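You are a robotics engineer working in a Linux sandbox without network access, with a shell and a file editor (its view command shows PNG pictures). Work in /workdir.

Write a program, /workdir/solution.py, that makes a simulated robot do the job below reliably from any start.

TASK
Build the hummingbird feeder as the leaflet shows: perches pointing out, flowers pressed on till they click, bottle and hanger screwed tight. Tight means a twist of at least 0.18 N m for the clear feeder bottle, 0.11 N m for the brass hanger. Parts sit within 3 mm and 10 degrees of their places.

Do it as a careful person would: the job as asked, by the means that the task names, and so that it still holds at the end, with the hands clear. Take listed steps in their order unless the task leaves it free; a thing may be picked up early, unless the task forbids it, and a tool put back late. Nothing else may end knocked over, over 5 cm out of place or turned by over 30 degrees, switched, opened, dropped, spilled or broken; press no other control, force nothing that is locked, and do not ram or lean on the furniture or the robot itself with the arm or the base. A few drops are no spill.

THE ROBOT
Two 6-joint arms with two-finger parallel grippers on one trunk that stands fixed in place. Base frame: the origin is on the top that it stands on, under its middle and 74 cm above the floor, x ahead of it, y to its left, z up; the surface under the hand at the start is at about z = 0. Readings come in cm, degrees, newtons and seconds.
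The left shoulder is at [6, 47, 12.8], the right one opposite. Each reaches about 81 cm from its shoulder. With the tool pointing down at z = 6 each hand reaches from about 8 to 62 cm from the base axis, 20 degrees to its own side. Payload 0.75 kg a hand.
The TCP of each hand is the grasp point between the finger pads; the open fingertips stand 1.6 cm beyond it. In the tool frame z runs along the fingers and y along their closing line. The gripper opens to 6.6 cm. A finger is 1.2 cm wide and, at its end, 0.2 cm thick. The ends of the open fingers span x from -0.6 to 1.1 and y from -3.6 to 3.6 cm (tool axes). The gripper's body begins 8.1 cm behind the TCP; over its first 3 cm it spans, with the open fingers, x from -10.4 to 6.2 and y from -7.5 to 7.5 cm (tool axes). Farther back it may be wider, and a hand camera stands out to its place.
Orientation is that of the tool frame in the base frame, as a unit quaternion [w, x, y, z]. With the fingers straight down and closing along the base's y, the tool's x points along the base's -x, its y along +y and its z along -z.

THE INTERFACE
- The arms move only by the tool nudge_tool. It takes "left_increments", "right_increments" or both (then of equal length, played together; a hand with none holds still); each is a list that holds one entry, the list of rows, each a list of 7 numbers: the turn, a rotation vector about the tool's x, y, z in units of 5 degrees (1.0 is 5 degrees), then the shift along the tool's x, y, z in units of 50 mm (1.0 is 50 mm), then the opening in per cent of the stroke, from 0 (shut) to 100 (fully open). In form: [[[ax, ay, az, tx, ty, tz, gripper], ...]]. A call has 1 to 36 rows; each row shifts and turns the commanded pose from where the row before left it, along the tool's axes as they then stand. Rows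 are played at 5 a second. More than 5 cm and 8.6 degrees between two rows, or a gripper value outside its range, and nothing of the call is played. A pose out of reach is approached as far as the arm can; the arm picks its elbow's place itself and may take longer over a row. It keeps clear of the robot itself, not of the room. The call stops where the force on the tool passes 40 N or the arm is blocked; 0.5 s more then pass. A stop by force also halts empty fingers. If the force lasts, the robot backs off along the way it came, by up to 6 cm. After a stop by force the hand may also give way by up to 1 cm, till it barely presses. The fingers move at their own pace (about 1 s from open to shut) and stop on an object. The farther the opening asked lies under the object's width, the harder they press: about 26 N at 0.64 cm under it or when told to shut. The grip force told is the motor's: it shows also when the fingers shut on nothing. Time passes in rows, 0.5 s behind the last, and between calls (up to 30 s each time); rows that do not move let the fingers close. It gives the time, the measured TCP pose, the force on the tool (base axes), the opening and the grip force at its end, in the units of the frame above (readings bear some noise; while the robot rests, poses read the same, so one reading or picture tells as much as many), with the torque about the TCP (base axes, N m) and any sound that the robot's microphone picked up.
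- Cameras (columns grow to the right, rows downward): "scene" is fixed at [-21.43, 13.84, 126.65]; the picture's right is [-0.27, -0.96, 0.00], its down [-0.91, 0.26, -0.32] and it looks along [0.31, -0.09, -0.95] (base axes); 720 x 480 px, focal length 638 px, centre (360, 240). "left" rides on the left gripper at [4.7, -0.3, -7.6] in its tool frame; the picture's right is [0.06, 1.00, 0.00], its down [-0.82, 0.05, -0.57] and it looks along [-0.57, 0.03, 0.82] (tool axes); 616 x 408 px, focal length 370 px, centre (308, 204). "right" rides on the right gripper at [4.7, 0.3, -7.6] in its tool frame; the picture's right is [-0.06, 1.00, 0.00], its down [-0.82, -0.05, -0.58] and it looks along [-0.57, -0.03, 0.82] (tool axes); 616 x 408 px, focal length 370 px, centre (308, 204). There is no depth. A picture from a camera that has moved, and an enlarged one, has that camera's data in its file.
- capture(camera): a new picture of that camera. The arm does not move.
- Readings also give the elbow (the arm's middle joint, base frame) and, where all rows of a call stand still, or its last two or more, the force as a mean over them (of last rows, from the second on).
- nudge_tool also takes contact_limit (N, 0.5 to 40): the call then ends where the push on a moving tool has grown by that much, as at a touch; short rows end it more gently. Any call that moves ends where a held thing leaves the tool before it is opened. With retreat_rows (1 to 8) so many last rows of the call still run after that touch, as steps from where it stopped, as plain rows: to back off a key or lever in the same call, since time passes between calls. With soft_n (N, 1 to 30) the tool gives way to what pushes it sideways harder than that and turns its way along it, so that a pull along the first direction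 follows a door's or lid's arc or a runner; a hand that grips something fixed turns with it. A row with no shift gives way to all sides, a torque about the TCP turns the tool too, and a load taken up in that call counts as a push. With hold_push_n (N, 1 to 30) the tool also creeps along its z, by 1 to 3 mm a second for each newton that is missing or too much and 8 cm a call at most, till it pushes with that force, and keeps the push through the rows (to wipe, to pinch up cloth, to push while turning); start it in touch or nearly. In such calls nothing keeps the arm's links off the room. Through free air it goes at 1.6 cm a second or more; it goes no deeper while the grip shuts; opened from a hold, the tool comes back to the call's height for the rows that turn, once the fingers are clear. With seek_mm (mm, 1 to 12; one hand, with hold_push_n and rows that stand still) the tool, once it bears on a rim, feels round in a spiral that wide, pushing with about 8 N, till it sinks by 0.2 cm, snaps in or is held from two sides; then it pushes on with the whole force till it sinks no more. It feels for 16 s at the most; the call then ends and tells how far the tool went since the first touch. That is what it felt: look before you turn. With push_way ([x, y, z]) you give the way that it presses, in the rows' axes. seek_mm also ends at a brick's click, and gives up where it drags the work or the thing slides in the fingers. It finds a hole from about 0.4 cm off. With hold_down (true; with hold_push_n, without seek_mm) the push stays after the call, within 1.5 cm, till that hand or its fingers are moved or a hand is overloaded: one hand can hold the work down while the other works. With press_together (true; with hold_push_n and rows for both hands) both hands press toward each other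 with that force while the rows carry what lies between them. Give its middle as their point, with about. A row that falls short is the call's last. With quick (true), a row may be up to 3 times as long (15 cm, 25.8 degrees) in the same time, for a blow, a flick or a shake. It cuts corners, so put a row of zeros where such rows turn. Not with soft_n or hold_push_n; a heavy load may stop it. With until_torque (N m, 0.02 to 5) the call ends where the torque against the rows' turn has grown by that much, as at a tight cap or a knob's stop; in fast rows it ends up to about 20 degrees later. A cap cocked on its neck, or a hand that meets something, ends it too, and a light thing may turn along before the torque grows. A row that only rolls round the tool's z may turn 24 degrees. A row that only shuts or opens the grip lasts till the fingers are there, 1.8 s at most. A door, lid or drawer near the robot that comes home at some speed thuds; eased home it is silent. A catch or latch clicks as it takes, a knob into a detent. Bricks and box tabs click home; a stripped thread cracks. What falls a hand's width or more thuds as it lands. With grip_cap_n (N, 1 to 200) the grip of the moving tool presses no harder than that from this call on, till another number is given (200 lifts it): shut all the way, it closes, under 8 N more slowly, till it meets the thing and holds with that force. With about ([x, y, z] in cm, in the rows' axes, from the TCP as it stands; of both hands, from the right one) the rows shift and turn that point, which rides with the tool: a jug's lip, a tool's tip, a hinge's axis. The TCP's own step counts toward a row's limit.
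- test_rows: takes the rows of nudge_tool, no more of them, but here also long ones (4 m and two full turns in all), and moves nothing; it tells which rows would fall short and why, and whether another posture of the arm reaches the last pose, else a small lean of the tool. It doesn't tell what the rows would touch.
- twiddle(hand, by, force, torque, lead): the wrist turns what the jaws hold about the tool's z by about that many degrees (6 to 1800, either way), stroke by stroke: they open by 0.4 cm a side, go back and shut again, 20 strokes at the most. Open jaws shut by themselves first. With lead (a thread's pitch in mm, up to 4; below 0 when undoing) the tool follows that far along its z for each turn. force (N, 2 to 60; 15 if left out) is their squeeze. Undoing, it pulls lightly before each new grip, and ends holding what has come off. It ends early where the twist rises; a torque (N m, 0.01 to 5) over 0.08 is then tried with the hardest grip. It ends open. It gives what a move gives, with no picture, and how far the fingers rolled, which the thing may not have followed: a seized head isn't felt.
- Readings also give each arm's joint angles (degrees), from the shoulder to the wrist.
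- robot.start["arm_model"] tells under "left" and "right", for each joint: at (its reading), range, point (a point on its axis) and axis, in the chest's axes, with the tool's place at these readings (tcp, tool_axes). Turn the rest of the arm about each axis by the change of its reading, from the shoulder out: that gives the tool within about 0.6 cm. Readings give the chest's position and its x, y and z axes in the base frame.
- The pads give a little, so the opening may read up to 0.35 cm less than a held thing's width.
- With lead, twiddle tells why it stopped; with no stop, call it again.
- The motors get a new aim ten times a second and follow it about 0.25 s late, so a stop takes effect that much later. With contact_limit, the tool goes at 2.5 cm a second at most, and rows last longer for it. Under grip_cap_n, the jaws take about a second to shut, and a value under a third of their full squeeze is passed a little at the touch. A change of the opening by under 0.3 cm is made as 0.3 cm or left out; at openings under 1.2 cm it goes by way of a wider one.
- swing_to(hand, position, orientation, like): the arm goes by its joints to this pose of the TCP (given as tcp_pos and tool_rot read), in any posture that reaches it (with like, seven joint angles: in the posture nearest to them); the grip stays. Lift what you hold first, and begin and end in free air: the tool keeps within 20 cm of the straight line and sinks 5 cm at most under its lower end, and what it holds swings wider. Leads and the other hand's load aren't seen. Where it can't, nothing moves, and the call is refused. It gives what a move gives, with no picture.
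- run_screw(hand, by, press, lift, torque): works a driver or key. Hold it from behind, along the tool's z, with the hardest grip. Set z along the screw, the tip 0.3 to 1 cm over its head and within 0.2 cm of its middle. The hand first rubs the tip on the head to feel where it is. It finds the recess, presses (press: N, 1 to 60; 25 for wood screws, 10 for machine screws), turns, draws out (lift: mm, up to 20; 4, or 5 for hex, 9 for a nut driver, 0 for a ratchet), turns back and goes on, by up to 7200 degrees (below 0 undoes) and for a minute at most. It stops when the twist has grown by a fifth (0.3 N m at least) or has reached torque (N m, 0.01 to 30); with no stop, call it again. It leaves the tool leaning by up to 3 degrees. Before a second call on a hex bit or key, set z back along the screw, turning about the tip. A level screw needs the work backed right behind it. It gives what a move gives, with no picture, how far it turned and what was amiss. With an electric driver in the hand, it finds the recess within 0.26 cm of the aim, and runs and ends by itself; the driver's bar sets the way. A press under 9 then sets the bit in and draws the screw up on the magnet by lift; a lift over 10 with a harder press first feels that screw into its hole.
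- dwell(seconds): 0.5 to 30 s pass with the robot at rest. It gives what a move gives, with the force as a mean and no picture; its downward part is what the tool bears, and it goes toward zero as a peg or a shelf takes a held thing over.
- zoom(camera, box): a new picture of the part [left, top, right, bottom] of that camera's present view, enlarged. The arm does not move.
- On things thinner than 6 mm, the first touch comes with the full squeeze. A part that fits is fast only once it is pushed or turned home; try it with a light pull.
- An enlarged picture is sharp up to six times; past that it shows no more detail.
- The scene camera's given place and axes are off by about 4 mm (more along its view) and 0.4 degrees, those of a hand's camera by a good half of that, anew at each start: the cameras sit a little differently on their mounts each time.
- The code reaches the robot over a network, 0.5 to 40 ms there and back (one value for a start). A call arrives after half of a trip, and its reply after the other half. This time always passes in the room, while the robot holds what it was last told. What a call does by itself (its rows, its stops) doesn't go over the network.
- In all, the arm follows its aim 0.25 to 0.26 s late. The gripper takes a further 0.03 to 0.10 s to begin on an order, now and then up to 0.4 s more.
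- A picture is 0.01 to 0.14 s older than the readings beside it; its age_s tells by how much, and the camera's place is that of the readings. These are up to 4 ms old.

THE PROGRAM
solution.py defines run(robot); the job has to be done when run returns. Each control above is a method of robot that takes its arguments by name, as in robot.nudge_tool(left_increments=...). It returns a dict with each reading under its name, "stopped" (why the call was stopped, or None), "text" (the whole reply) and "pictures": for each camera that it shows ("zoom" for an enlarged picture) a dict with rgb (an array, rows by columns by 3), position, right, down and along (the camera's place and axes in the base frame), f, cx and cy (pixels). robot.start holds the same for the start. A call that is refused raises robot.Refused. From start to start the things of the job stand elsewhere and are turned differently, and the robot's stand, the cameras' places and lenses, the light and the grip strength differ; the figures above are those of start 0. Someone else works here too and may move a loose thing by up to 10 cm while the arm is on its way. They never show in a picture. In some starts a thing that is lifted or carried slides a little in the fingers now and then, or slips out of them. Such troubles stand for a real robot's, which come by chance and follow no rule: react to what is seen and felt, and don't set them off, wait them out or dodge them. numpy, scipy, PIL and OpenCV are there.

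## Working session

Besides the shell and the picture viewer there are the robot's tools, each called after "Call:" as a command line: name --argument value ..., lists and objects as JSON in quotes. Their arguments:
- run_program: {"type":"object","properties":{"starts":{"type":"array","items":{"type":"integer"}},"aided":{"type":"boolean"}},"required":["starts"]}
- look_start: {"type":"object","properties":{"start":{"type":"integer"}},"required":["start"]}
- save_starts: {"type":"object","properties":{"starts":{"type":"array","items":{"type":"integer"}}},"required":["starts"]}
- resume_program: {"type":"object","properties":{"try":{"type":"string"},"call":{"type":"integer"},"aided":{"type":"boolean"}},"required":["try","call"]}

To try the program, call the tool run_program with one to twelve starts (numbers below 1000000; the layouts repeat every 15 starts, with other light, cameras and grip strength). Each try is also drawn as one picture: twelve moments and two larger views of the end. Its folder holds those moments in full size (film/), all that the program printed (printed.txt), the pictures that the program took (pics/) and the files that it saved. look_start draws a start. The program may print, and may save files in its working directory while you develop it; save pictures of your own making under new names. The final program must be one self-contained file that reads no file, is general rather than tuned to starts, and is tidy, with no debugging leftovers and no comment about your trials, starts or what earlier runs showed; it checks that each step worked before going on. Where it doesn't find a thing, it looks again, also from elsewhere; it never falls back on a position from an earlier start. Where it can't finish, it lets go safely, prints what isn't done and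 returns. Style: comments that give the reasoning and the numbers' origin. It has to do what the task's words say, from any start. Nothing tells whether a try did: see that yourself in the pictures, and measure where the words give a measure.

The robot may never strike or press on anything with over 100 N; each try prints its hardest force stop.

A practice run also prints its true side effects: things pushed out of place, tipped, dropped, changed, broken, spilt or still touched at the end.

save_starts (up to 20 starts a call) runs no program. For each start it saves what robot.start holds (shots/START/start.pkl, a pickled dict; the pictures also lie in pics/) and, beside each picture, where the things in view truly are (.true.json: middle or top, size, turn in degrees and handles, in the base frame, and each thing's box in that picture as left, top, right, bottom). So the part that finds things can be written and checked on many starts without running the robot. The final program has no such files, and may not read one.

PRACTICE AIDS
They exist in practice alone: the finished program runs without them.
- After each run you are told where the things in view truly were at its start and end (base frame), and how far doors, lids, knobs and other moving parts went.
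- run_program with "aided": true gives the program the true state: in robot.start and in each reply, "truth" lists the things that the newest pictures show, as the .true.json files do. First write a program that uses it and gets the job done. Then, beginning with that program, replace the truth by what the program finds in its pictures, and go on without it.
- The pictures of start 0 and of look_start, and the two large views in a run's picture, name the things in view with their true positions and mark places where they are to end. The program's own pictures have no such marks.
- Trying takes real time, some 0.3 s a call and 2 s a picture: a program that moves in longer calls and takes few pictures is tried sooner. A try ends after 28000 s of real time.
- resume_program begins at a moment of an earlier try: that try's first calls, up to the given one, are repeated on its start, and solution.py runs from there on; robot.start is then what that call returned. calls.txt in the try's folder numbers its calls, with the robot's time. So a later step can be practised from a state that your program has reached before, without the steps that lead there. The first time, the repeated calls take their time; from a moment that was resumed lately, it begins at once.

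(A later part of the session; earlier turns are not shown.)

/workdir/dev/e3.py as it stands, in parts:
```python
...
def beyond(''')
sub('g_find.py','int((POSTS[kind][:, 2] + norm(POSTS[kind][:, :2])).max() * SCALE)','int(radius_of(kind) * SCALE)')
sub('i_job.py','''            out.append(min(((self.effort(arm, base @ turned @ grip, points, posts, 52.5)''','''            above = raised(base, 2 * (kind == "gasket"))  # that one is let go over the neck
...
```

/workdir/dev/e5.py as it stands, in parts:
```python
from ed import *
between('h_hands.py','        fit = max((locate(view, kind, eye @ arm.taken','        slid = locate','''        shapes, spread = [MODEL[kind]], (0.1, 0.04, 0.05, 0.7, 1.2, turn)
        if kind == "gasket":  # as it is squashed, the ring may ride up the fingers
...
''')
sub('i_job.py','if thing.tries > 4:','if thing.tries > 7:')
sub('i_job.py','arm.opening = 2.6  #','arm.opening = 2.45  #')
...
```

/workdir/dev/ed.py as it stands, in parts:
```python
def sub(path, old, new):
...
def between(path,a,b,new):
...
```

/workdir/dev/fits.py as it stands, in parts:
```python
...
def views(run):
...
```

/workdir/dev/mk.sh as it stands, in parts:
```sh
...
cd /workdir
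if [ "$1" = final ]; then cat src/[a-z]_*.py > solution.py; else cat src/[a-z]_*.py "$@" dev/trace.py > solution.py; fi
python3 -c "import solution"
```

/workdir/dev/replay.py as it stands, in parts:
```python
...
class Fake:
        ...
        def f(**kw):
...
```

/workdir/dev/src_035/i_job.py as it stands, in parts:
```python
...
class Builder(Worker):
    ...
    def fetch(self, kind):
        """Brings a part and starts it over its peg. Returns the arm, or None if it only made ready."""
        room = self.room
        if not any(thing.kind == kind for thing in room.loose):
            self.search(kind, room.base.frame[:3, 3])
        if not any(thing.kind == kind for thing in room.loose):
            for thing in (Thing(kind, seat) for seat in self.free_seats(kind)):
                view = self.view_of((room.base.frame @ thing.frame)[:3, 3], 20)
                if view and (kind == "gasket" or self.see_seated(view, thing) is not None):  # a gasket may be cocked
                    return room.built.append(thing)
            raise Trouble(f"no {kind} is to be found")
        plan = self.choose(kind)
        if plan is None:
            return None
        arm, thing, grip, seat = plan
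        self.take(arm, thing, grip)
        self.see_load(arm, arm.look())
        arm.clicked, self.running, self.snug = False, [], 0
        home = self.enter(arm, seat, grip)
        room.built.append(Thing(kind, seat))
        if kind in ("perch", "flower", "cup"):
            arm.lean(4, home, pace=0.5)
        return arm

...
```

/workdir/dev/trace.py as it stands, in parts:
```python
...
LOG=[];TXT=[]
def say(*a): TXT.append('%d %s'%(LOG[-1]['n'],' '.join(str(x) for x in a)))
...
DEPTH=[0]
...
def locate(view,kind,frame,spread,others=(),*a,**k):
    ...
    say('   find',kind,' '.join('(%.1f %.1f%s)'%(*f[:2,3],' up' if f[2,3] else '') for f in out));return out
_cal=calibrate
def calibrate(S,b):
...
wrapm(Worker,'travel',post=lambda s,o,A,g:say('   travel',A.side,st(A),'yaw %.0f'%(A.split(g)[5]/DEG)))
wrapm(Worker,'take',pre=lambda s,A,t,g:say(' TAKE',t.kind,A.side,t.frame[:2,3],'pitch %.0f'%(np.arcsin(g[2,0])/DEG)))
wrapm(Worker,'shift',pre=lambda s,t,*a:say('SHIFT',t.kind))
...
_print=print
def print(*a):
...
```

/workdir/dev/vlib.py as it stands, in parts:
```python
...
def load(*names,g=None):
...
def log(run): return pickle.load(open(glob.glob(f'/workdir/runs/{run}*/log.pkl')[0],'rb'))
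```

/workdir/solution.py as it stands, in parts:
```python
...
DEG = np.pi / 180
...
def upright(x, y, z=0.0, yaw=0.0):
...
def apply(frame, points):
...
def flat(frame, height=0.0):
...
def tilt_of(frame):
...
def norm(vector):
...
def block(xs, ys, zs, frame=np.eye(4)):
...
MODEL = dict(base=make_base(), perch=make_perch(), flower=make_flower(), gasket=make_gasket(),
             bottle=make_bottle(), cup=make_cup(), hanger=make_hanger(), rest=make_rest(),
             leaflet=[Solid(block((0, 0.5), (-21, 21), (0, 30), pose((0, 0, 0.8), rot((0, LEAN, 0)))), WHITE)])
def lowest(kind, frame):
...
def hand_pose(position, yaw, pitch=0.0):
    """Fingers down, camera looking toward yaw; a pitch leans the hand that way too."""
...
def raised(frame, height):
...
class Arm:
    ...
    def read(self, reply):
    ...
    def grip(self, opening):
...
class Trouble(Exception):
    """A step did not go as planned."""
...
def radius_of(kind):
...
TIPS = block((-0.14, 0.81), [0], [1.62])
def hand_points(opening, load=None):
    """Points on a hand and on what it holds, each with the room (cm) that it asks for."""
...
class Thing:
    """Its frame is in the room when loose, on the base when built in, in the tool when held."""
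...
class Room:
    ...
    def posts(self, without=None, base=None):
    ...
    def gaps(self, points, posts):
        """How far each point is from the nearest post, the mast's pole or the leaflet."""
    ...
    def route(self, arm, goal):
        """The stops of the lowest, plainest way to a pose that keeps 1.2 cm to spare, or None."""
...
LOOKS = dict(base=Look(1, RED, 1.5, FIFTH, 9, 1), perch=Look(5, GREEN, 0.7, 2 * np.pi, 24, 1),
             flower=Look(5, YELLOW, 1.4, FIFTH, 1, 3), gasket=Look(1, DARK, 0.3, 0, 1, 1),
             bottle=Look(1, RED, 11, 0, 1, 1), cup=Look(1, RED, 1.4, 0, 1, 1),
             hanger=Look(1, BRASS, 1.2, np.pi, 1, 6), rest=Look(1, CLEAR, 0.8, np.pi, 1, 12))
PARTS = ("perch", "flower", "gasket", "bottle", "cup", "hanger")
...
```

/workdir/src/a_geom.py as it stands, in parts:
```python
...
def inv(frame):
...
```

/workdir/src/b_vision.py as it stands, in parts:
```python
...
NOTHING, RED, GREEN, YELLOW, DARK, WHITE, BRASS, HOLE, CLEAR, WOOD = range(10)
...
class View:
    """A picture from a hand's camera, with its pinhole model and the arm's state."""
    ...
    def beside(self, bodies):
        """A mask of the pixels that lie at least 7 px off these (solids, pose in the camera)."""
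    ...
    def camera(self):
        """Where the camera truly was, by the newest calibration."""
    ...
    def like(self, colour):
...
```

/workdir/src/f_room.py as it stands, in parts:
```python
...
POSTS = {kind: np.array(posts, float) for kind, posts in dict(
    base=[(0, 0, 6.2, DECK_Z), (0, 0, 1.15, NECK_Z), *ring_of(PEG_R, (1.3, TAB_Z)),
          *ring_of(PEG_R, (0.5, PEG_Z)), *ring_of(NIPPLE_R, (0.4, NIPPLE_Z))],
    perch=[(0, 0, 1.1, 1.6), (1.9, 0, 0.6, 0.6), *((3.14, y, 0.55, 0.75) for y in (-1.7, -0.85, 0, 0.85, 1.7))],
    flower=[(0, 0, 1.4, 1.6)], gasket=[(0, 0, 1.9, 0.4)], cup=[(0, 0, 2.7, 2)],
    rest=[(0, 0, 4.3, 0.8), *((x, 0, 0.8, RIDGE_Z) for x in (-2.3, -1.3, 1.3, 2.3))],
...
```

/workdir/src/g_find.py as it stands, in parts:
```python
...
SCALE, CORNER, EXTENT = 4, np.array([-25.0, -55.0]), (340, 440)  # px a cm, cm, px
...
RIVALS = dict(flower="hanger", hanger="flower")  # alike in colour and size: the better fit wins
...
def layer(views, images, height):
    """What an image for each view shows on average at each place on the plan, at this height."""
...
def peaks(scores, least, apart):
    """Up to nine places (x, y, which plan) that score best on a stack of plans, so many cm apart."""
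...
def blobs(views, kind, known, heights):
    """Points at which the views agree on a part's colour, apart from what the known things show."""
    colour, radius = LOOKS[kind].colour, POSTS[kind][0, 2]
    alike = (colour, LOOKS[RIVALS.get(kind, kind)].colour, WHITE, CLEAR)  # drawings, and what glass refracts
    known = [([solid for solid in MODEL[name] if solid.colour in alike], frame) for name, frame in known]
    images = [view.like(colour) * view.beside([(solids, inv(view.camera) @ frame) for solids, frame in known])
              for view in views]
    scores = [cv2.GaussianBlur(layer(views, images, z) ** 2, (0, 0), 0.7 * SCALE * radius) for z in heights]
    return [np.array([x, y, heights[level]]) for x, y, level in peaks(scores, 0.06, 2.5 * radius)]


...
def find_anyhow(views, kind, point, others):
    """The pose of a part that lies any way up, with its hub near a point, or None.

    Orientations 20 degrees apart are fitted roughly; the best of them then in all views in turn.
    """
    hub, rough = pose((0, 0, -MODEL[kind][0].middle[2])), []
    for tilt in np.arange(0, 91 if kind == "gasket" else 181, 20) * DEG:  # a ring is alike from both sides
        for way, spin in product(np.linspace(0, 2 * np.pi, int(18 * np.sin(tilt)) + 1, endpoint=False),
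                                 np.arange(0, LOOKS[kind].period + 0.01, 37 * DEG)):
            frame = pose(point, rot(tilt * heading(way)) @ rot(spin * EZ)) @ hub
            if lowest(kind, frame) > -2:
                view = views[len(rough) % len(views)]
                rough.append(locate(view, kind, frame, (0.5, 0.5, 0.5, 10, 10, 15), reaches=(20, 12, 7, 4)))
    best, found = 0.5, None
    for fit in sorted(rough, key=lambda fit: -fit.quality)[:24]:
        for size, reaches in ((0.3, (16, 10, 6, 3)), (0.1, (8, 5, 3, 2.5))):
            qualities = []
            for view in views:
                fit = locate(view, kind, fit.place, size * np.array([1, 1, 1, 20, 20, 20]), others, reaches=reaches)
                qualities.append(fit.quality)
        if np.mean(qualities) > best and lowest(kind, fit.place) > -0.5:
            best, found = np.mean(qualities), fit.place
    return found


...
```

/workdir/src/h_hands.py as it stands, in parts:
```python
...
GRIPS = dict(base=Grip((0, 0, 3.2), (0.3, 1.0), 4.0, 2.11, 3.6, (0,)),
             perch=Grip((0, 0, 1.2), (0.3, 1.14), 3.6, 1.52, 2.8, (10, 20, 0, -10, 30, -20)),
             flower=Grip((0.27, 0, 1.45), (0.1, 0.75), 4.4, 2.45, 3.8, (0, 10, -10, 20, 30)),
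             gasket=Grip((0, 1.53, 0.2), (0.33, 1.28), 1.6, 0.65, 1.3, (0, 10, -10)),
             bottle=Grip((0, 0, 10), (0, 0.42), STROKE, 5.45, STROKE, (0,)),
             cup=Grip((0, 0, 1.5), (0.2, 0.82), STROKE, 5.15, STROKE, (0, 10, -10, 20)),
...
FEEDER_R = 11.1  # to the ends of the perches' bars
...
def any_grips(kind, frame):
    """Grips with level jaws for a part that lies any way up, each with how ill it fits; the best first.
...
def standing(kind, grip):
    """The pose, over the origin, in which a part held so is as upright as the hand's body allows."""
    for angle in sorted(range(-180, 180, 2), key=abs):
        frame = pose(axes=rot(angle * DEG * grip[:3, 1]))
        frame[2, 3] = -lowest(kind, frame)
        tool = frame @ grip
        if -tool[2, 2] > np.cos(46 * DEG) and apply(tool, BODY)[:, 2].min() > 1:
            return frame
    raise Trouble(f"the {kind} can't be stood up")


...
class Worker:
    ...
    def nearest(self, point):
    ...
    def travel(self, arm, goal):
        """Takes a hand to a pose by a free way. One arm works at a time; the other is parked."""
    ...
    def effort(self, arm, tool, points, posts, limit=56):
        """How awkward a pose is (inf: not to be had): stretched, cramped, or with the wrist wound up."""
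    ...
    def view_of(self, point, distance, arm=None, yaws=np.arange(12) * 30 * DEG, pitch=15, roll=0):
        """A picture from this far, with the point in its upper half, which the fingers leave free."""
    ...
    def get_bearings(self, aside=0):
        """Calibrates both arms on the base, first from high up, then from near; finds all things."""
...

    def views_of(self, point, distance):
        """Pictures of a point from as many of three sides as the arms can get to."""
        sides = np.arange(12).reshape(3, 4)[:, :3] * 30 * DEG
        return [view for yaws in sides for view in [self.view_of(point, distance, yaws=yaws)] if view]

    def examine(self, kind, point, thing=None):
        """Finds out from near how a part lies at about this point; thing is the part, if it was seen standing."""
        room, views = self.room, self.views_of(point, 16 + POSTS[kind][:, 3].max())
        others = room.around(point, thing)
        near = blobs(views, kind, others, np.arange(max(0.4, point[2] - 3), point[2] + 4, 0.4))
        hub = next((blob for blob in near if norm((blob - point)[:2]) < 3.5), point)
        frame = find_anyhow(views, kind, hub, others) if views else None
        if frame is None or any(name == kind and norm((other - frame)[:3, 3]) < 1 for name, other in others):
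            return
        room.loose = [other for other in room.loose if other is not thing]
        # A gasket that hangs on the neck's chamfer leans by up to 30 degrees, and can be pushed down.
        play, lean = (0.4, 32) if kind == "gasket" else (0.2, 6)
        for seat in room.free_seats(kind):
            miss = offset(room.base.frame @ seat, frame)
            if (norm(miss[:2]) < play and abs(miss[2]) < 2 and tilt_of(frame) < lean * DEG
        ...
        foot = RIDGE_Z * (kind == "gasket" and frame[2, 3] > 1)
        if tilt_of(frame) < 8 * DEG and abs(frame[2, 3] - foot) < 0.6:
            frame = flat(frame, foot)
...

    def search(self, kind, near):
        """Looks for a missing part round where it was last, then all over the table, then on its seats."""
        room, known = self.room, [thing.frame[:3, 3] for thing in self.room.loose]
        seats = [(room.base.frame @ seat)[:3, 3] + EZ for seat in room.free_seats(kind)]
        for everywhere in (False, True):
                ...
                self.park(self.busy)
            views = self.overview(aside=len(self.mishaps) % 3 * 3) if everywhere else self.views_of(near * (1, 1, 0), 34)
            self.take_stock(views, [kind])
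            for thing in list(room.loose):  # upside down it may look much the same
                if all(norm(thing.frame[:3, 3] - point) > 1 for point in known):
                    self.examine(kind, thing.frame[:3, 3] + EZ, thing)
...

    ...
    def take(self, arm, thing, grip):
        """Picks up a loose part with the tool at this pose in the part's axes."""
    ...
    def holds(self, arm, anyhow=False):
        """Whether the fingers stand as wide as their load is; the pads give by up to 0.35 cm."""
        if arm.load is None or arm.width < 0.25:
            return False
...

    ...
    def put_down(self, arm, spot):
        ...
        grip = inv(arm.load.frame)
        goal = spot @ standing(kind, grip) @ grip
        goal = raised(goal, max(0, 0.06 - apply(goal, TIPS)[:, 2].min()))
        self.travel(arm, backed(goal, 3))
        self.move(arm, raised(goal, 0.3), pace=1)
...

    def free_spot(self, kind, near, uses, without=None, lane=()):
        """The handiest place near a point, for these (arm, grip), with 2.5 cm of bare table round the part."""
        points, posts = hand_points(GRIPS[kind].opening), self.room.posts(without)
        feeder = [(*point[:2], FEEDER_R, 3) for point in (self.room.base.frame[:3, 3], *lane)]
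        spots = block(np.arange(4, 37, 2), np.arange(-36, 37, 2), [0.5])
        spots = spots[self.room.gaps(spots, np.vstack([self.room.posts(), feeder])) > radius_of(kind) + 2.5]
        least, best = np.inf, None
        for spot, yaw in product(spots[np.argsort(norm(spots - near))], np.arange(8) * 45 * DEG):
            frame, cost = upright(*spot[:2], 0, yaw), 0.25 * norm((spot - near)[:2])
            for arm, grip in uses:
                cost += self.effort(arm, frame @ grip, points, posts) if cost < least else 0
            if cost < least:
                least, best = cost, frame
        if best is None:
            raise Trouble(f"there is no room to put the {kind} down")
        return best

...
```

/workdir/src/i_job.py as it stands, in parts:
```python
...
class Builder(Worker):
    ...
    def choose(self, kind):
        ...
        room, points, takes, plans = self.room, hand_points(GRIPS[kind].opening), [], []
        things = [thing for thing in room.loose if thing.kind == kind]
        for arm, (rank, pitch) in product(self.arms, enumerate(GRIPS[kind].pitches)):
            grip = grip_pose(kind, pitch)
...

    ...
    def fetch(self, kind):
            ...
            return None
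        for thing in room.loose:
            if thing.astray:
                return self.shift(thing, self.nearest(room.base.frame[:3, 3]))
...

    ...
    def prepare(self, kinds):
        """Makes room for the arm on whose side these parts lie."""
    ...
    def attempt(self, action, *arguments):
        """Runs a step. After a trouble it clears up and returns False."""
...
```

```bash
cd /workdir/dev; python3 - <<'E'
from ed import *
between('h_hands.py','        if tilt_of(frame) < 8 * DEG and abs(frame[2, 3] - foot)','    def search','''        stands = tilt_of(frame) < 8 * DEG and abs(frame[2, 3] - foot) < 0.6
        astray = not stands or norm((frame - room.base.frame)[:2, 3]) < FEEDER_R
        room.loose.append(Thing(kind, flat(frame, foot) if stands else frame, astray))

''')
sub('h_hands.py','[thing.frame[:3, 3] for thing in self.room.loose]','[thing.frame[:3, 3] for thing in self.room.loose if not thing.astray]')
sub('h_hands.py','if all(norm(thing.frame[:3, 3] - point) > 1 for point in known):','if thing.kind == kind and all(norm(thing.frame[:3, 3] - point) > 1 for point in known):')
between('i_job.py','        things = [thing for thing in room.loose if thing.kind == kind]\n        if not things','        for thing in room.loose:\n            if thing.astray','''        if not any(thing.kind == kind for thing in room.loose):
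            count = room.count(kind)
            self.search(kind, room.base.frame[:3, 3])
            if room.count(kind) == count:
                raise Trouble(f"no {kind} is to be found")
            return None
''')
s=open('trace.py').read()
s=s.replace("_cal=calibrate","""_fa=find_anyhow
def find_anyhow(views,kind,point,others):
    DEPTH[0]+=1;t=time.process_time()
    try: out=_fa(views,kind,point,others)
    finally: DEPTH[0]-=1
    LOG[views[-1].n]['anyhow']=(kind,point,others,out,[v.n for v in views])
    say('   anyhow',kind,len(views),point,'->',None if out is None else '%s tilt %.0f'%(out[:3,3],tilt_of(out)/DEG),'%.0fs'%(time.process_time()-t))
    if out is not None: [locate(v,kind,out,(.05,.05,.05,1,1,1),others,reaches=(3,2.5)) for v in views]
    say('    truth',[(t['name'][-6:],t['centre'],t['tilt']) for t in LOG[-1]['r'].get('truth',[]) if norm(np.array(t['centre'][:2])-point[:2])<7 and kind in t['name']])
    return out
_bl=blobs
def blobs(views,kind,known,heights):
    out=_bl(views,kind,known,heights);say('   blobs',*[b.round(1) for b in out[:5]]);return out
_cal=calibrate""")
s=s.replace("'pitch %.0f'%(np.arcsin(g[2,0])/DEG)","'pitch %.0f lean %.0f'%(np.arctan2(g[2,0],-g[2,2])/DEG,np.arcsin((t.frame@g)[2,0])/DEG)")
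open('trace.py','w').write(s)
E
cat > xd.py <<'E'

def build(s):
    s.get_bearings();s.prepare(PARTS[:2]);R=s.room;out=[]
    rng=np.random.default_rng(int(abs(s.arms[0].robot.start['left_ft_force'][0])*100+abs(s.arms[0].robot.start['right_ft_force'][1])*1000))
    def drop(kind,over,pitch,height):
        th=[t for t in R.loose if t.kind==kind];th=th[rng.integers(len(th))];pts=hand_points(GRIPS[kind].opening)
        e,A,g=min(((s.effort(A,th.frame@g,pts,R.posts(th))+c/5+3*abs(g[2,0]-np.sin(-pitch*DEG)),A,g) for c,g in any_grips(kind,th.frame)[::3] for A in s.arms),key=lambda o:o[0])
        s.take(A,th,g)
        spot=flat(R.base.frame)@upright(*rng.uniform(-4,4,2),4.2) if over else s.free_spot(kind,th.frame[:3,3],[(A,g)])
        for k in range(200):
            tool=hand_pose((0,0,0),rng.uniform(0,6.28),pitch*DEG);F=tool@A.load.frame
            tool[:3,3]=spot[:3,3]-apply(F,MODEL[kind][0].middle*(kind!='bottle')+(0,0,7*(kind=='bottle')))*(1,1,0)+(0,0,height-lowest(kind,F))
            if s.effort(A,tool,pts,R.posts())<3 and R.route(A,tool): break
        s.travel(A,tool);A.grip(6.6);raise Trouble('dropped')
    for kind,over,pitch,height in PLAN:
        say('DROP',kind,over,pitch,height);n=len(LOG);o=[kind]
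        try:
            s.attempt(drop,kind,over,pitch,height)
            for k in range(5):
                a=[t for t in R.loose if t.astray]
                if R.count(kind)<LOOKS[kind].count: o.append('LOST');break
                if R.built: o.append('seat');break
                if not a: break
                o.append('%.0f/%.1f'%(tilt_of(a[0].frame)/DEG,a[0].frame[2,3]))
                s.attempt(s.shift,a[0],s.nearest(R.base.frame[:3,3]))
        except Trouble as e: o.append(str(e))
        out.append('%d '%n+' '.join(o))
    _print(out)
Builder.build=build
def _q(*a): say('PRINT',*a)
E
cat > xd1.py <<'E'
PLAN=[('flower',0,45,3),('perch',0,45,4),('cup',0,45,3),('hanger',0,40,2),('bottle',0,30,1),('flower',1,30,1),('perch',1,30,1)]
E
cd ..; dev/mk.sh dev/xd.py dev/xd1.py; echo 'print=_q' >> solution.py
```

```text
(no output)
```

Call:
run_program --starts '[13]' --aided true

```text
start 13: the program ran to its end; ended at 1339 s after 569 calls; force stops 0; side effects: none; picture: runs/036_start13/film.png
truly, at the start (base frame, cm): feeder base middle [14.4, 5.9, 2.0], turned -89.0 degrees; green perch middle [27.1, 17.0, 0.8], turned -89.0 degrees; green perch middle [26.8, 34.3, 0.8], turned -72.0 degrees; clear feeder bottle middle [18.3, -7.9, 7.1], turned -91.0 degrees
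truly, at the end (base frame, cm): feeder base middle [16.4, 7.0, 2.0], turned -89.0 degrees; green perch middle [16.9, 20.7, 0.8], turned -99.0 degrees; black gasket middle [8.1, -8.1, 2.0], turned -81.0 degrees; red ant guard cup middle [14.7, -25.0, 2.7], turned -144.0 degrees; yellow flower middle [2.3, 10.1, 0.8], turned -122.0 degrees; yellow flower middle [18.2, 4.7, 3.3], turned -88.0 degrees; yellow flower middle [7.4, 20.6, 0.8], turned -101.0 degrees; yellow flower middle [7.6, 26.5, 0.8], turned -82.0 degrees; clear feeder bottle middle [19.6, -9.3, 2.8], turned 35.0 degrees; brass hanger middle [28.2, -3.5, 2.1], turned -134.0 degrees
['58 flower 73/0.7', '109 perch 160/2.1 160/2.1 160/2.1 160/2.1 160/2.1', '172 cup LOST', '256 hanger 160/2.1 160/2.1 160/2.1 160/2.1 160/2.1', '320 bottle LOST', '425 flower 160/2.1 89/1.0 67/1.4 67/1.4 67/1.4', '525 perch 67/1.4 67/1.4 67/1.4 67/1.4 67/1.4']
```

```bash
cd /workdir; awk '$1>=58 && $1<=330' runs/036_start13/trace.txt | grep -vE "travel|approach|fit base|lean|grip |find " | cut -c1-190 | uniq | head -120
```

```text
59       fit flower q0.90 [ 1.6  1.3  0.1  0.  -0.  -3.6]
65 PRINT Trouble: dropped.
65 RECOVER
70       fit flower q0.00 [-0. -0.  0. -0.  0.  0.]
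70       fit flower q0.00 [ 0. -0.  0.  0.  0.  0.]
77       fit flower q0.12 [-4.2 -4.4 -0.4  0.  -0.  -0.2]
77 PRINT Trouble: the flower does not stand yet.
77 RECOVER
82 SEARCH flower [ 1.84 19.04  5.81]
88    blobs [ 2.2 17.2  1. ] [-7.2 31.8  1. ] [-6.8 28.2  3.5] [-9.8 25.8  1. ] [-13.2  26.2   1. ]
94    blobs [ 2.2 17.2  0.4] [ 3.8 32.8  0.4] [ 8.5 26.   0.4] [ 3.  29.   4.8] [-7.5 21.5  0.4]
94    anyhow flower 3 [ 2.25 17.25  0.4 ] -> [ 2.86 17.16  0.75] tilt 73 9s
94       fit flower q0.83 [-0.  -0.1  0.1  0.  -0.1 -0. ]
94       fit flower q0.79 [ 0.1  0.1 -0.2 -0.  -0.   0. ]
94       fit flower q0.88 [ 0. -0.  0.  0.  0. -0.]
94     truth [('flower', [2.1, 17.4, 1.1], 73), ('flower', [7.4, 20.6, 0.8], 0)]
94 SHIFT flower
96       fit flower q0.88 [ 0.9 -0.3 -1.7  0.1  0.7 -0.8]
101       fit flower q0.75 [ 0.5 -0.1  0.4  0.1  0.2  0.9]
101       fit flower q0.75 [ 0.6 -0.1  0.7  0.1 -0.2  0.9]
101      load vs taken [ 0.5 -0.1  0.4  0.1  0.2  0.9]
108       fit flower q0.94 [-0.4 -0.2  0.2  0.   0.   0.1]
108 DROP perch 0 45 4
110       fit perch q0.92 [ 0.7 -0.4 -0.4  0.   0.1  0.5]
117 PRINT Trouble: dropped.
117 RECOVER
122       fit perch q0.00 [-0. -0.  0.  0. -0. -0.]
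127    !! stopped in row 1 (left hand): the held thing left the tool; the commanded pose is now the measured one stopped in row 1 (left hand): the held thing left the tool; the commanded pos
129       fit perch q0.40 [-19.8  -0.6  -1.5   0.    0.  -11.1]
129 PRINT Trouble: the perch does not stand yet.
129 RECOVER
134 SEARCH perch [35.84 40.6   5.98]
146    blobs [36.  38.2  0.4] [35.5 35.5  0.4] [15.8 47.5  0.4] [18.2 46.2  2.4] [20.8 45.   4.8]
146    anyhow perch 3 [36.   38.25  0.4 ] -> [35.86 38.21  2.09] tilt 160 15s
146       fit perch q0.88 [ 0.3 -0.1 -0.1  0.2  0.4 -0.1]
146       fit perch q0.84 [ 0.3 -0.1 -0.1  0.1  0.3 -0.2]
146       fit perch q0.81 [-0.  -0.  -0.  -0.   0.1  0. ]
146     truth [(' perch', [35.6, 37.5, 0.6], 162)]
146    blobs [12.2 49.8  1. ] [15.  49.   3.5] [10.5 52.   1. ] [10.  54.8  1. ] [13.2 52.5  3.5]
146 SHIFT perch
146 PRINT Trouble: there is no room to put the perch down.
146 RECOVER
151 SHIFT perch
151 PRINT Trouble: there is no room to put the perch down.
151 RECOVER
156 SHIFT perch
156 PRINT Trouble: there is no room to put the perch down.
156 RECOVER
161 SHIFT perch
161 PRINT Trouble: there is no room to put the perch down.
161 RECOVER
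166 SHIFT perch
166 PRINT Trouble: there is no room to put the perch down.
166 RECOVER
171 DROP cup 0 45 3
174       fit cup q0.97 [-2.5 -2.6 -3.  -0.1 -0.1  0. ]
180 PRINT Trouble: dropped.
180 RECOVER
185       fit cup q0.01 [-0.1  0.   0.4  0.1  0.3  0. ]
185       fit cup q0.04 [1.1 0.1 0.6 0.2 6.  0.1]
192       fit cup q0.00 [ 0. -0.  0. -0.  0.  0.]
192 PRINT Trouble: the cup does not stand yet.
192 RECOVER
198 SEARCH cup [ 12.19 -17.17   5.7 ]
205    blobs [ 14.8 -26.    1. ]
211    blobs [18.  -8.8  0.4] [ 14.5 -25.2   0.4] [ 17.2 -15.5   4.8]
211    anyhow cup 3 [ 14.5  -25.25   0.4 ] -> None 3s
211     truth [('rd cup', [14.7, -25.0, 2.7], 90)]
240    blobs [ 14.8 -25.2   2. ]
246    blobs [ 14.5 -25.2   0.4] [18.  -8.8  0.4] [ 17.2 -15.5   5.6] [15.  -1.   0.4]
246    anyhow cup 3 [ 14.5  -25.25   0.4 ] -> None 3s
246     truth [('rd cup', [14.7, -25.0, 2.7], 90)]
255    blobs [18.2 -7.5 11.8] [ 16.  -15.8  11.8] [38.2 -0.2 11.8] [18.  -0.8 18.6] [32.5 12.2 11.8]
255    anyhow cup 3 [16.94  6.74 14.78] -> None 11s
255     truth []
255 DROP hanger 0 40 2
257       fit hanger q0.91 [ 1.3 -5.3 -0.7 -0.   0.  -1.1]
263 PRINT Trouble: dropped.
263 RECOVER
268       fit hanger q0.00 [-0.  0.  0.  0.  0. -0.]
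275       fit hanger q0.00 [ 0.1  0.4 -0.  -0.   0.   0.2]
275 PRINT Trouble: the hanger does not stand yet.
275 RECOVER
281 SEARCH hanger [ 10.84 -15.86   6.03]
288    blobs [-8.2 -1.8  1. ] [  3.8 -22.5   1. ] [-6.5 -4.5  3.5] [-10.   1.   1.] [-13.8   6.8   1. ]
294    blobs [  3.5 -23.    0.4] [ -7.8 -10.5   0.4] [ -5.5 -13.    4.4] [-10.5 -12.2   0.4] [-10.5  -8.8   0.4]
294    anyhow hanger 3 [  3.5 -23.    0.4] -> [  4.61 -22.97   1.05] tilt 89 14s
294       fit hanger q0.92 [-0.1 -0.1  0.7  0.  -0.1 -0. ]
294       fit hanger q0.90 [ 0.1  0.   0.1 -0.1  0.2  0.1]
294       fit hanger q0.75 [-0.  0. -0. -0. -0.  0.]
294     truth [('hanger', [2.5, -22.7, 1.2], 90)]
294 SHIFT perch
294 PRINT Trouble: there is no room to put the perch down.
294 RECOVER
299 SHIFT perch
299 PRINT Trouble: there is no room to put the perch down.
299 RECOVER
304 SHIFT perch
304 PRINT Trouble: there is no room to put the perch down.
304 RECOVER
309 SHIFT perch
309 PRINT Trouble: there is no room to put the perch down.
309 RECOVER
314 SHIFT perch
314 PRINT Trouble: there is no room to put the perch down.
314 RECOVER
319 DROP bottle 0 30 1
321       fit bottle q0.71 [-0.2 -1.9 -1.4  0.   0.1 -0. ]
327 PRINT Trouble: dropped.
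327 RECOVER
```

```bash
cd /workdir; awk '$1>=330' runs/036_start13/trace.txt | grep -vE "travel|approach|fit base|lean [0-9]|grip |find |RECOVER" | cut -c1-170 | uniq | head -70; cat dev/replay.py
```

```text
332       fit bottle q0.07 [ 0.  -0.   0.1  0.1 -0.3 -0. ]
332       fit bottle q0.08 [ 5.7 -0.  -1.4  0.7 -4.2  0. ]
339       fit bottle q0.07 [-2.6 -0.7 -0.   0.  -0.   0.1]
339 PRINT Trouble: the bottle does not stand yet.
345 SEARCH bottle [ 17.24 -11.92  14.89]
352    blobs [ 14.8 -26.2   1. ] [ 22.8 -14.    1. ] [15.8 -5.5  3.5]
358    blobs [16.8  6.2  0.4] [16.5 -0.8  4.8] [22.8  2.5  1.2] [9.8 6.8 0.4] [17.  13.2  0.4]
358    anyhow bottle 3 [ 14.75 -25.     0.4 ] -> None 4s
358     truth []
364    blobs [16.5  7.5  0.8] [18.5  0.8  4.8] [22.2 11.5  0.4] [9.5 7.2 0.4] [14.5 14.2  0.4]
364    anyhow bottle 3 [ 22.5  -13.75   0.4 ] -> None 5s
364     truth [('bottle', [18.6, -8.8, 2.8], 90)]
370    blobs [ 15.  -27.    0.5] [39.5 -5.2  0.5] [ 23.2 -14.8   0.5] [50.5  0.8  0.5] [32.5 -5.5  7.3]
370    anyhow bottle 3 [15.75 -5.5   2.9 ] -> None 11s
370     truth [('bottle', [18.6, -8.8, 2.8], 90)]
400    blobs [ 14.2 -26.2   1. ] [ 22.5 -13.8   3.5] [16.  -5.8  3.5]
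406    blobs [16.5  6.2  0.4] [16.8 -0.8  4.8] [22.8  3.   0.8] [10.5  2.5  4. ] [17.  13.2  0.4]
406    anyhow bottle 3 [ 14.75 -25.     0.4 ] -> None 5s
406     truth []
412    blobs [17.   6.8  0.5] [19.   0.   7.3] [14.2 13.2  0.5] [10.   7.2  0.5] [22.  11.8  0.5]
412    anyhow bottle 3 [ 22.5  -13.75   0.5 ] -> None 4s
412     truth [('bottle', [18.6, -8.8, 2.8], 90)]
418    blobs [ 15.  -27.    0.5] [39.5 -5.2  0.5] [50.5  1.   0.5] [ 23.2 -14.8   0.5] [43.5  0.5  6.5]
418    anyhow bottle 3 [15.75 -5.5   3.3 ] -> None 8s
418     truth [('bottle', [18.6, -8.8, 2.8], 90)]
424    blobs [50.8 -4.   0.6] [ 23.2 -16.    0.6] [16.  -7.   0.6] [39.8 -6.8  0.6] [44.2 -1.2  6.6]
424    anyhow bottle 2 [16.91  6.71  3.58] -> None 5s
424     truth []
424 DROP flower 1 30 1
424  TAKE flower left [24.14 23.91] pitch -30 lean -30
426       fit flower q0.82 [-0.2  0.3 -0.2  0.  -0.  -0.5]
432 PRINT Trouble: dropped.
437       fit flower q0.00 [-0.  0.  0. -0. -0. -0.]
437       fit flower q0.00 [ 0. -0.  0. -0. -0. -0.]
444       fit flower q0.00 [-0.  0.  0.  0.  0.  0.]
444 PRINT Trouble: the flower does not stand yet.
449 SEARCH flower [30.31 13.82  6.42]
455    blobs [17.   3.8  1. ] [19.8  6.   3.5]
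461    blobs [17.8  4.2  0.5] [ 2.  10.   0.5] [5.5 9.5 4.1] [9.  8.8 7.3] [11.  -8.   0.9]
461    anyhow flower 3 [17.75  4.25  0.5 ] -> [17.43  4.76  1.4 ] tilt 67 5s
461       fit flower q0.43 [ 0.1 -0.   0.1  0.   0.1 -0. ]
461       fit flower q0.40 [-0.   0.  -0.1 -0.  -0.1 -0. ]
461       fit flower q0.67 [-0.1 -0.   0.   0.1 -0.1  0. ]
461     truth [('flower', [18.2, 4.7, 3.3], 73)]
461 SHIFT perch
461  TAKE perch left [35.86 38.21] pitch 115 lean -45
463       fit perch q0.82 [-0.8 -0.1  1.7 -0.8  1.6  0.1]
468       fit perch q0.56 [-0.   0.   0.5 -0.  -0.3 -0.1]
468       fit perch q0.62 [ 0.6  0.1  0.4 -0.1 -0.7  0. ]
468      load vs taken [-0.   0.   0.5 -0.  -0.3 -0.1]
475       fit perch q0.13 [ 2.1  4.7  0.  -0.   0.  -0.1]
475 PRINT Trouble: the perch does not stand yet.
480 SEARCH perch [30.07 27.17  8.15]
492    blobs [17.8 37.   0.4] [17.5 30.2  0.4] [19.8 35.   3.2] [30.2 25.5  0.8] [20.2 29.2  4. ]
492    anyhow perch 3 [30.25 25.5   0.8 ] -> [30.22 25.88  0.09] tilt 0 16s
492       fit perch q0.91 [ 0.3  0.2  0.1 -0.1 -0.1  0.2]
492       fit perch q0.84 [-0.2  0.2 -0.1  0.   0.1 -0. ]
492       fit perch q0.88 [-0.  -0.   0.  -0.1 -0.   0. ]
492     truth [(' perch', [30.2, 24.8, 0.8], 0)]
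492    blobs [11.8 43.   1.7] [ 7.  43.5  1.7] [ 9.5 48.8  1. ] [ 7.8 46.2  1. ] [ 9.  41.5  3.5]
492 SHIFT hanger
496       fit hanger q0.95 [ 0.3 -0.7 -1.1  0.  -0.2  0.6]
501       fit hanger q0.75 [ 0.3 -0.1  0.6  0.2  0.8  0.9]
501       fit hanger q0.77 [ 0.2 -0.1  0.7  0.6  1.5  0.9]
501      load vs taken [ 0.3 -0.1  0.6  0.2  0.8  0.9]
508       fit hanger q0.88 [-0.6  0.1 -0.6  0.  -0.  -0.4]
508 SHIFT flower
508 PRINT Trouble: the flower is out of reach.
514 SHIFT flower
514 PRINT Trouble: the flower is out of reach.
# replay(run, upto) -> Builder in the state it had when asking for call upto+1 (code must make the same calls)
from vlib import *
load('a','b','c','d','e','f','g','h','i',g=globals())
class Done(BaseException): pass
class Fake:
    Refused=ValueError
    def __init__(s,L,upto): s.L=L;s.n=0;s.start=L[0]['r'];s.upto=upto
    def __getattr__(s,name):
        def f(**kw):
            if s.n>=min(s.upto,len(s.L)-1): raise Done
            s.n+=1;e=s.L[s.n];assert e['call']==name,(s.n,name)
            r=dict(e['r']);r['pictures']={k:dict(p,rgb=cv2.imdecode(p['rgb'],1)) for k,p in r.get('pictures',{}).items()}
            return r
        return f
def replay(run,upto):
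    B=Builder(Fake(log(run),upto))
    try: B.build()
    except Done: pass
    except Trouble as t: print('trouble',t)
    return B
def restore(run,n):
    """state from the snapshot at an ADD"""
    L=log(run);B=Builder(Fake(L,0));S=L[n]['room'];T=lambda x:x and Thing(*x);R=B.room
    R.base,R.rest,R.leaflet=T(S['base']),T(S['rest']),S['leaflet'];R.loose=[T(x) for x in S['loose']];R.built=[T(x) for x in S['built']]
    for t in R.built: t.fast=True
    for A,s in zip(B.arms,S['arms']):
        A.__dict__.update(s)
        if A.side==S['busy']: B.busy=A
    return B
```

```bash
cd /workdir/dev; cat vlib.py | head -50; cat > t8.py <<'E'
import sys,time
from replay import *
def views_at(L,ns):
    out=[];B=Builder(Fake(L,0))
    for n in ns:
        e=L[n];side=e['kw']['camera'];A=copy([a for a in B.arms if a.side==side][0]);A.__dict__.update(e['state'])
        p=dict(e['r']['pictures'][side]);p['rgb']=cv2.imdecode(p['rgb'],1);out.append(View(p,A))
    return out
def cases(run):
    L=log(run)
    for e in L:
        if 'anyhow' in e:
            kind,point,others,out,ns=e['anyhow'];T=[t for t in e['r'].get('truth',[]) if kind in t['name'] and norm(np.array(t['centre'][:2])-point[:2])<7.5]
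            T.sort(key=lambda t:norm(np.array(t['centre'][:2])-point[:2]))
            yield e['n'],kind,point,others,views_at(L,ns),T[0] if T else None
if __name__=='__main__':
  for n,kind,point,others,V,T in cases(sys.argv[1]):
    if not T: continue
    colour,radius=LOOKS[kind].colour,POSTS[kind][0,2]
    alike = (colour, LOOKS[RIVALS.get(kind, kind)].colour, WHITE, CLEAR)
    known = [([solid for solid in MODEL[name] if solid.colour in alike], frame) for name, frame in others]
    images = [view.like(colour) * view.beside([(solids, inv(view.camera) @ frame) for solids, frame in known]) for view in V]
    H=np.arange(.4,7,.3);Ls=[layer(V,images,z) for z in H];o=[]
    for pw,nm in((2,0),(2,1),(4,0),(4,1),(8,0)):
        cz=V[0].camera[2,3]
        sc=[cv2.GaussianBlur(l**pw,(0,0),.7*SCALE*radius)*((cz-1)/(cz-z))**(2*nm) for l,z in zip(Ls,H)]
        p=[q for q in peaks(sc,.005,2.5*radius) if norm(np.array(q[:2])-point[:2])<3.5][:1]
        o.append('%.1f %.1f %.1f(%.2f)'%(*p[0][:2],H[p[0][2]],sc[p[0][2]][int((p[0][1]-CORNER[1])*4),int((p[0][0]-CORNER[0])*4)]) if p else '-')
    print(n,kind,T['centre'],' | '.join(o))
E
python3 t8.py 036_start13
```

```text
import pickle,sys,glob
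sys.path.insert(0,'/workdir/dev')
from mont import mont
from PIL import Image
def load(*names,g=None):
    for n in names:
        f=glob.glob(f'/workdir/src/{n}*.py')[0]; exec(compile(open(f).read(),f,'exec'),g)
    g['np'].set_printoptions(precision=2,suppress=True,linewidth=170)
def overlay(g,view,solids,frame,others=(),scale=2,crop=True,pad=25,img=None,size=None):
    cv2=g['cv2'];np=g['np']
    o=g['Outline'](view,solids,frame,others,3.0);sh,su=o.match(view,2.5)
    im=np.clip(view.rgb,0,255).astype(np.uint8)
    x0=y0=0
    if crop and len(o.pixels):
        x0,y0=np.maximum(o.pixels.min(0)-pad,0).astype(int);x1,y1=(o.pixels.max(0)+pad).astype(int);im=im[y0:y1,x0:x1]
    if size: scale=min(size[0]/im.shape[1],size[1]/im.shape[0])
    im=cv2.resize(im,None,fx=scale,fy=scale,interpolation=cv2.INTER_CUBIC) if img is None else np.array(img)
    for p,s,u,f in zip(o.pixels,sh,su,o.faint):
        q=((p-[x0,y0]+.5)*scale-.5)*16
        col=((0,255,255) if not f else (80,140,255)) if u>.3 and abs(s)<1.2 else (255,255,255) if not f else (255,0,255)
        cv2.circle(im,(int(q[0]),int(q[1])),14,col,-1,cv2.LINE_AA,4)
    return Image.fromarray(im)
def log(run): return pickle.load(open(glob.glob(f'/workdir/runs/{run}*/log.pkl')[0],'rb'))
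94 flower [2.1, 17.4, 1.1] 2.2 17.2 0.4(0.46) | 2.2 17.2 2.5(0.46) | 2.2 17.2 0.4(0.42) | 2.2 17.2 2.2(0.43) | 2.2 17.2 0.4(0.40)
146 perch [35.6, 37.5, 0.6] 36.0 38.2 0.4(0.61) | 35.8 38.0 3.7(0.66) | 36.0 38.2 0.4(0.57) | 36.0 38.2 1.9(0.59) | 35.5 35.8 0.4(0.54)
211 cup [14.7, -25.0, 2.7] 14.5 -25.2 0.4(0.36) | 14.5 -25.5 4.9(0.44) | 14.8 -25.2 0.4(0.32) | 14.5 -25.5 4.3(0.41) | 14.8 -25.2 1.3(0.29)
246 cup [14.7, -25.0, 2.7] 14.5 -25.2 0.4(0.36) | 14.8 -25.5 4.9(0.42) | 14.8 -25.2 0.4(0.32) | 14.8 -25.2 4.3(0.40) | 14.8 -25.2 1.3(0.30)
294 hanger [2.5, -22.7, 1.2] 3.5 -23.0 0.4(0.49) | 3.8 -22.8 2.5(0.50) | 3.5 -23.0 0.4(0.43) | 3.8 -22.8 2.5(0.45) | 3.8 -23.0 0.4(0.35)
364 bottle [18.6, -8.8, 2.8] 22.5 -13.8 0.4(0.27) | 22.2 -13.8 4.0(0.30) | 22.5 -13.8 2.5(0.25) | 22.2 -13.8 4.0(0.29) | 22.5 -13.8 2.8(0.24)
370 bottle [18.6, -8.8, 2.8] 15.8 -5.5 3.1(0.16) | 15.8 -5.5 4.0(0.19) | 15.8 -5.5 3.4(0.14) | 16.0 -5.5 4.0(0.17) | 15.8 -5.5 3.4(0.13)
412 bottle [18.6, -8.8, 2.8] 22.5 -13.8 0.4(0.27) | 22.2 -13.8 4.0(0.30) | 22.5 -13.8 3.1(0.25) | 22.5 -13.8 3.7(0.29) | 22.5 -13.8 3.1(0.24)
418 bottle [18.6, -8.8, 2.8] 15.8 -5.5 3.4(0.16) | 15.8 -5.5 4.3(0.19) | 15.8 -5.5 3.7(0.14) | 15.8 -5.5 4.3(0.17) | 15.8 -5.5 4.0(0.13)
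461 flower [18.2, 4.7, 3.3] 17.8 4.2 0.7(0.46) | 18.2 4.5 4.3(0.56) | 18.0 4.5 2.5(0.41) | 18.2 4.5 4.0(0.51) | 18.0 4.5 2.5(0.39)
492 perch [30.2, 24.8, 0.8] 30.2 25.5 0.7(0.57) | 30.0 25.5 5.2(0.61) | 30.2 25.5 1.0(0.54) | 30.2 25.5 1.9(0.57) | 30.2 23.2 0.7(0.52)
543 perch [35.9, 32.2, 0.8] 36.0 33.0 0.4(0.56) | 35.8 33.0 3.1(0.60) | 36.0 30.5 0.4(0.53) | 36.0 33.0 2.2(0.53) | 36.0 30.5 0.4(0.52)
```

```bash
cd /workdir/dev; python3 - <<'E'
from ed import *
sub('g_find.py','''            if lowest(kind, frame) > -2:
                view = views[len(rough) % len(views)]
                rough.append(locate(view, kind, frame, (0.5, 0.5, 0.5, 10, 10, 15), reaches=(20, 12, 7, 4)))
''','''            sunk, view = max(0, -lowest(kind, frame)), views[len(rough) % len(views)]
            if sunk < 3:
                rough.append(locate(view, kind, raised(frame, sunk), (0.5, 0.5, 0.5, 10, 10, 15), reaches=(24, 14, 8, 4)))
''')
sub('g_find.py','layer(views, images, z) ** 2, (0, 0)','layer(views, images, z) ** 3, (0, 0)')
sub('g_find.py','peaks(scores, 0.06, 2.5 * radius)','peaks(scores, 0.04, 2.5 * radius)')
sub('h_hands.py','def views_of(self, point, distance):','def views_of(self, point, distance, pitch):')
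sub('h_hands.py','self.view_of(point, distance, yaws=yaws)] if view]','self.view_of(point, distance, yaws=yaws, pitch=pitch)] if view]')
sub('h_hands.py','self.views_of(point, 16 + POSTS[kind][:, 3].max())','self.views_of(point, 17 + POSTS[kind][:, 3].max(), -10)')
sub('h_hands.py','self.views_of(near * (1, 1, 0), 34)','self.views_of(near * (1, 1, 0), 34, 15)')
sub('h_hands.py','if arm.load is None or arm.width < 0.25:','if arm.load is None or arm.opening > 0 or arm.width < 0.25:')
sub('h_hands.py','''        frame[2, 3] = -lowest(kind, frame)
''','''        frame[2, 3] = max(-lowest(kind, frame), 0.06 - apply(frame @ grip, TIPS)[:, 2].min())
''')
sub('h_hands.py','''        goal = spot @ standing(kind, grip) @ grip
        goal = raised(goal, max(0, 0.06 - apply(goal, TIPS)[:, 2].min()))
''','''        goal = spot @ standing(kind, grip) @ grip
''')
between('h_hands.py','    def free_spot','        if best is None:\n            raise Trouble(f"there is no room','''    def free_spot(self, kind, near, uses, without=None, lane=()):
        """The handiest place near a point for these (arm, grip), best with 2.5 cm of bare table round the part."""
        points, posts = hand_points(GRIPS[kind].opening), self.room.posts(without)
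        feeder = [(*point[:2], FEEDER_R, 3) for point in (self.room.base.frame[:3, 3], *lane)]
        spots = block(np.arange(0, 41, 2), np.arange(-40, 41, 2), [0.5])
        spare = self.room.gaps(spots, np.vstack([posts, feeder])) - radius_of(kind)
        costs = 0.25 * norm((spots - near)[:, :2]) + 6 * np.maximum(0, 2.5 - spare)
        least, best = np.inf, None
        for k, yaw in product([k for k in np.argsort(costs) if spare[k] > 0.5], np.arange(8) * 45 * DEG):
            frame, cost = upright(*spots[k, :2], 0, yaw), costs[k]
            for arm, grip in uses:
                cost += self.effort(arm, frame @ grip, points, posts) if cost < least else 0
            if cost < least:
                least, best = cost, frame
''')
E
cat > xd1.py <<'E'
PLAN=[('cup',0,45,3),('bottle',0,30,1),('flower',1,30,1),('perch',1,30,1),('gasket',1,20,1),('hanger',1,30,1),('flower',0,-40,6)]
E
sed -i 's/if not a: break/if not a or (k>1 and o[-1]==o[-2]): break/; s/a=\[t for t in R.loose if t.astray\]/a=[t for t in R.loose if t.astray and t.kind==kind]/' xd.py
cd ..; dev/mk.sh dev/xd.py dev/xd1.py; echo 'print=_q' >> solution.py
```

```text
(no output)
```

Call:
run_program --starts '[13]' --aided true

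```text
start 13: the program ran to its end; ended at 812 s after 319 calls; force stops 0; side effects: none; picture: runs/037_start13/film.png
truly, at the start (base frame, cm): feeder base middle [14.4, 5.9, 2.0], turned -89.0 degrees; green perch middle [27.1, 17.0, 0.8], turned -89.0 degrees; green perch middle [26.8, 34.3, 0.8], turned -72.0 degrees; clear feeder bottle middle [18.3, -7.9, 7.1], turned -91.0 degrees
truly, at the end (base frame, cm): feeder base middle [16.6, 6.4, 2.0], turned -88.0 degrees; red ant guard cup middle [18.9, -19.7, 1.0], turned -76.0 degrees; yellow flower middle [-0.2, 30.1, 0.8], turned -66.0 degrees; yellow flower middle [3.4, 33.6, 0.8], turned -108.0 degrees; clear feeder bottle middle [0.0, 18.0, 7.1], turned 172.0 degrees
['58 cup', '80 bottle 89/2.4', '123 flower 75/3.2', '165 perch 89/3.0', '208 gasket 33/1.8', '247 hanger 112/3.9 112/3.9', '281 flower 72/0.8']
```

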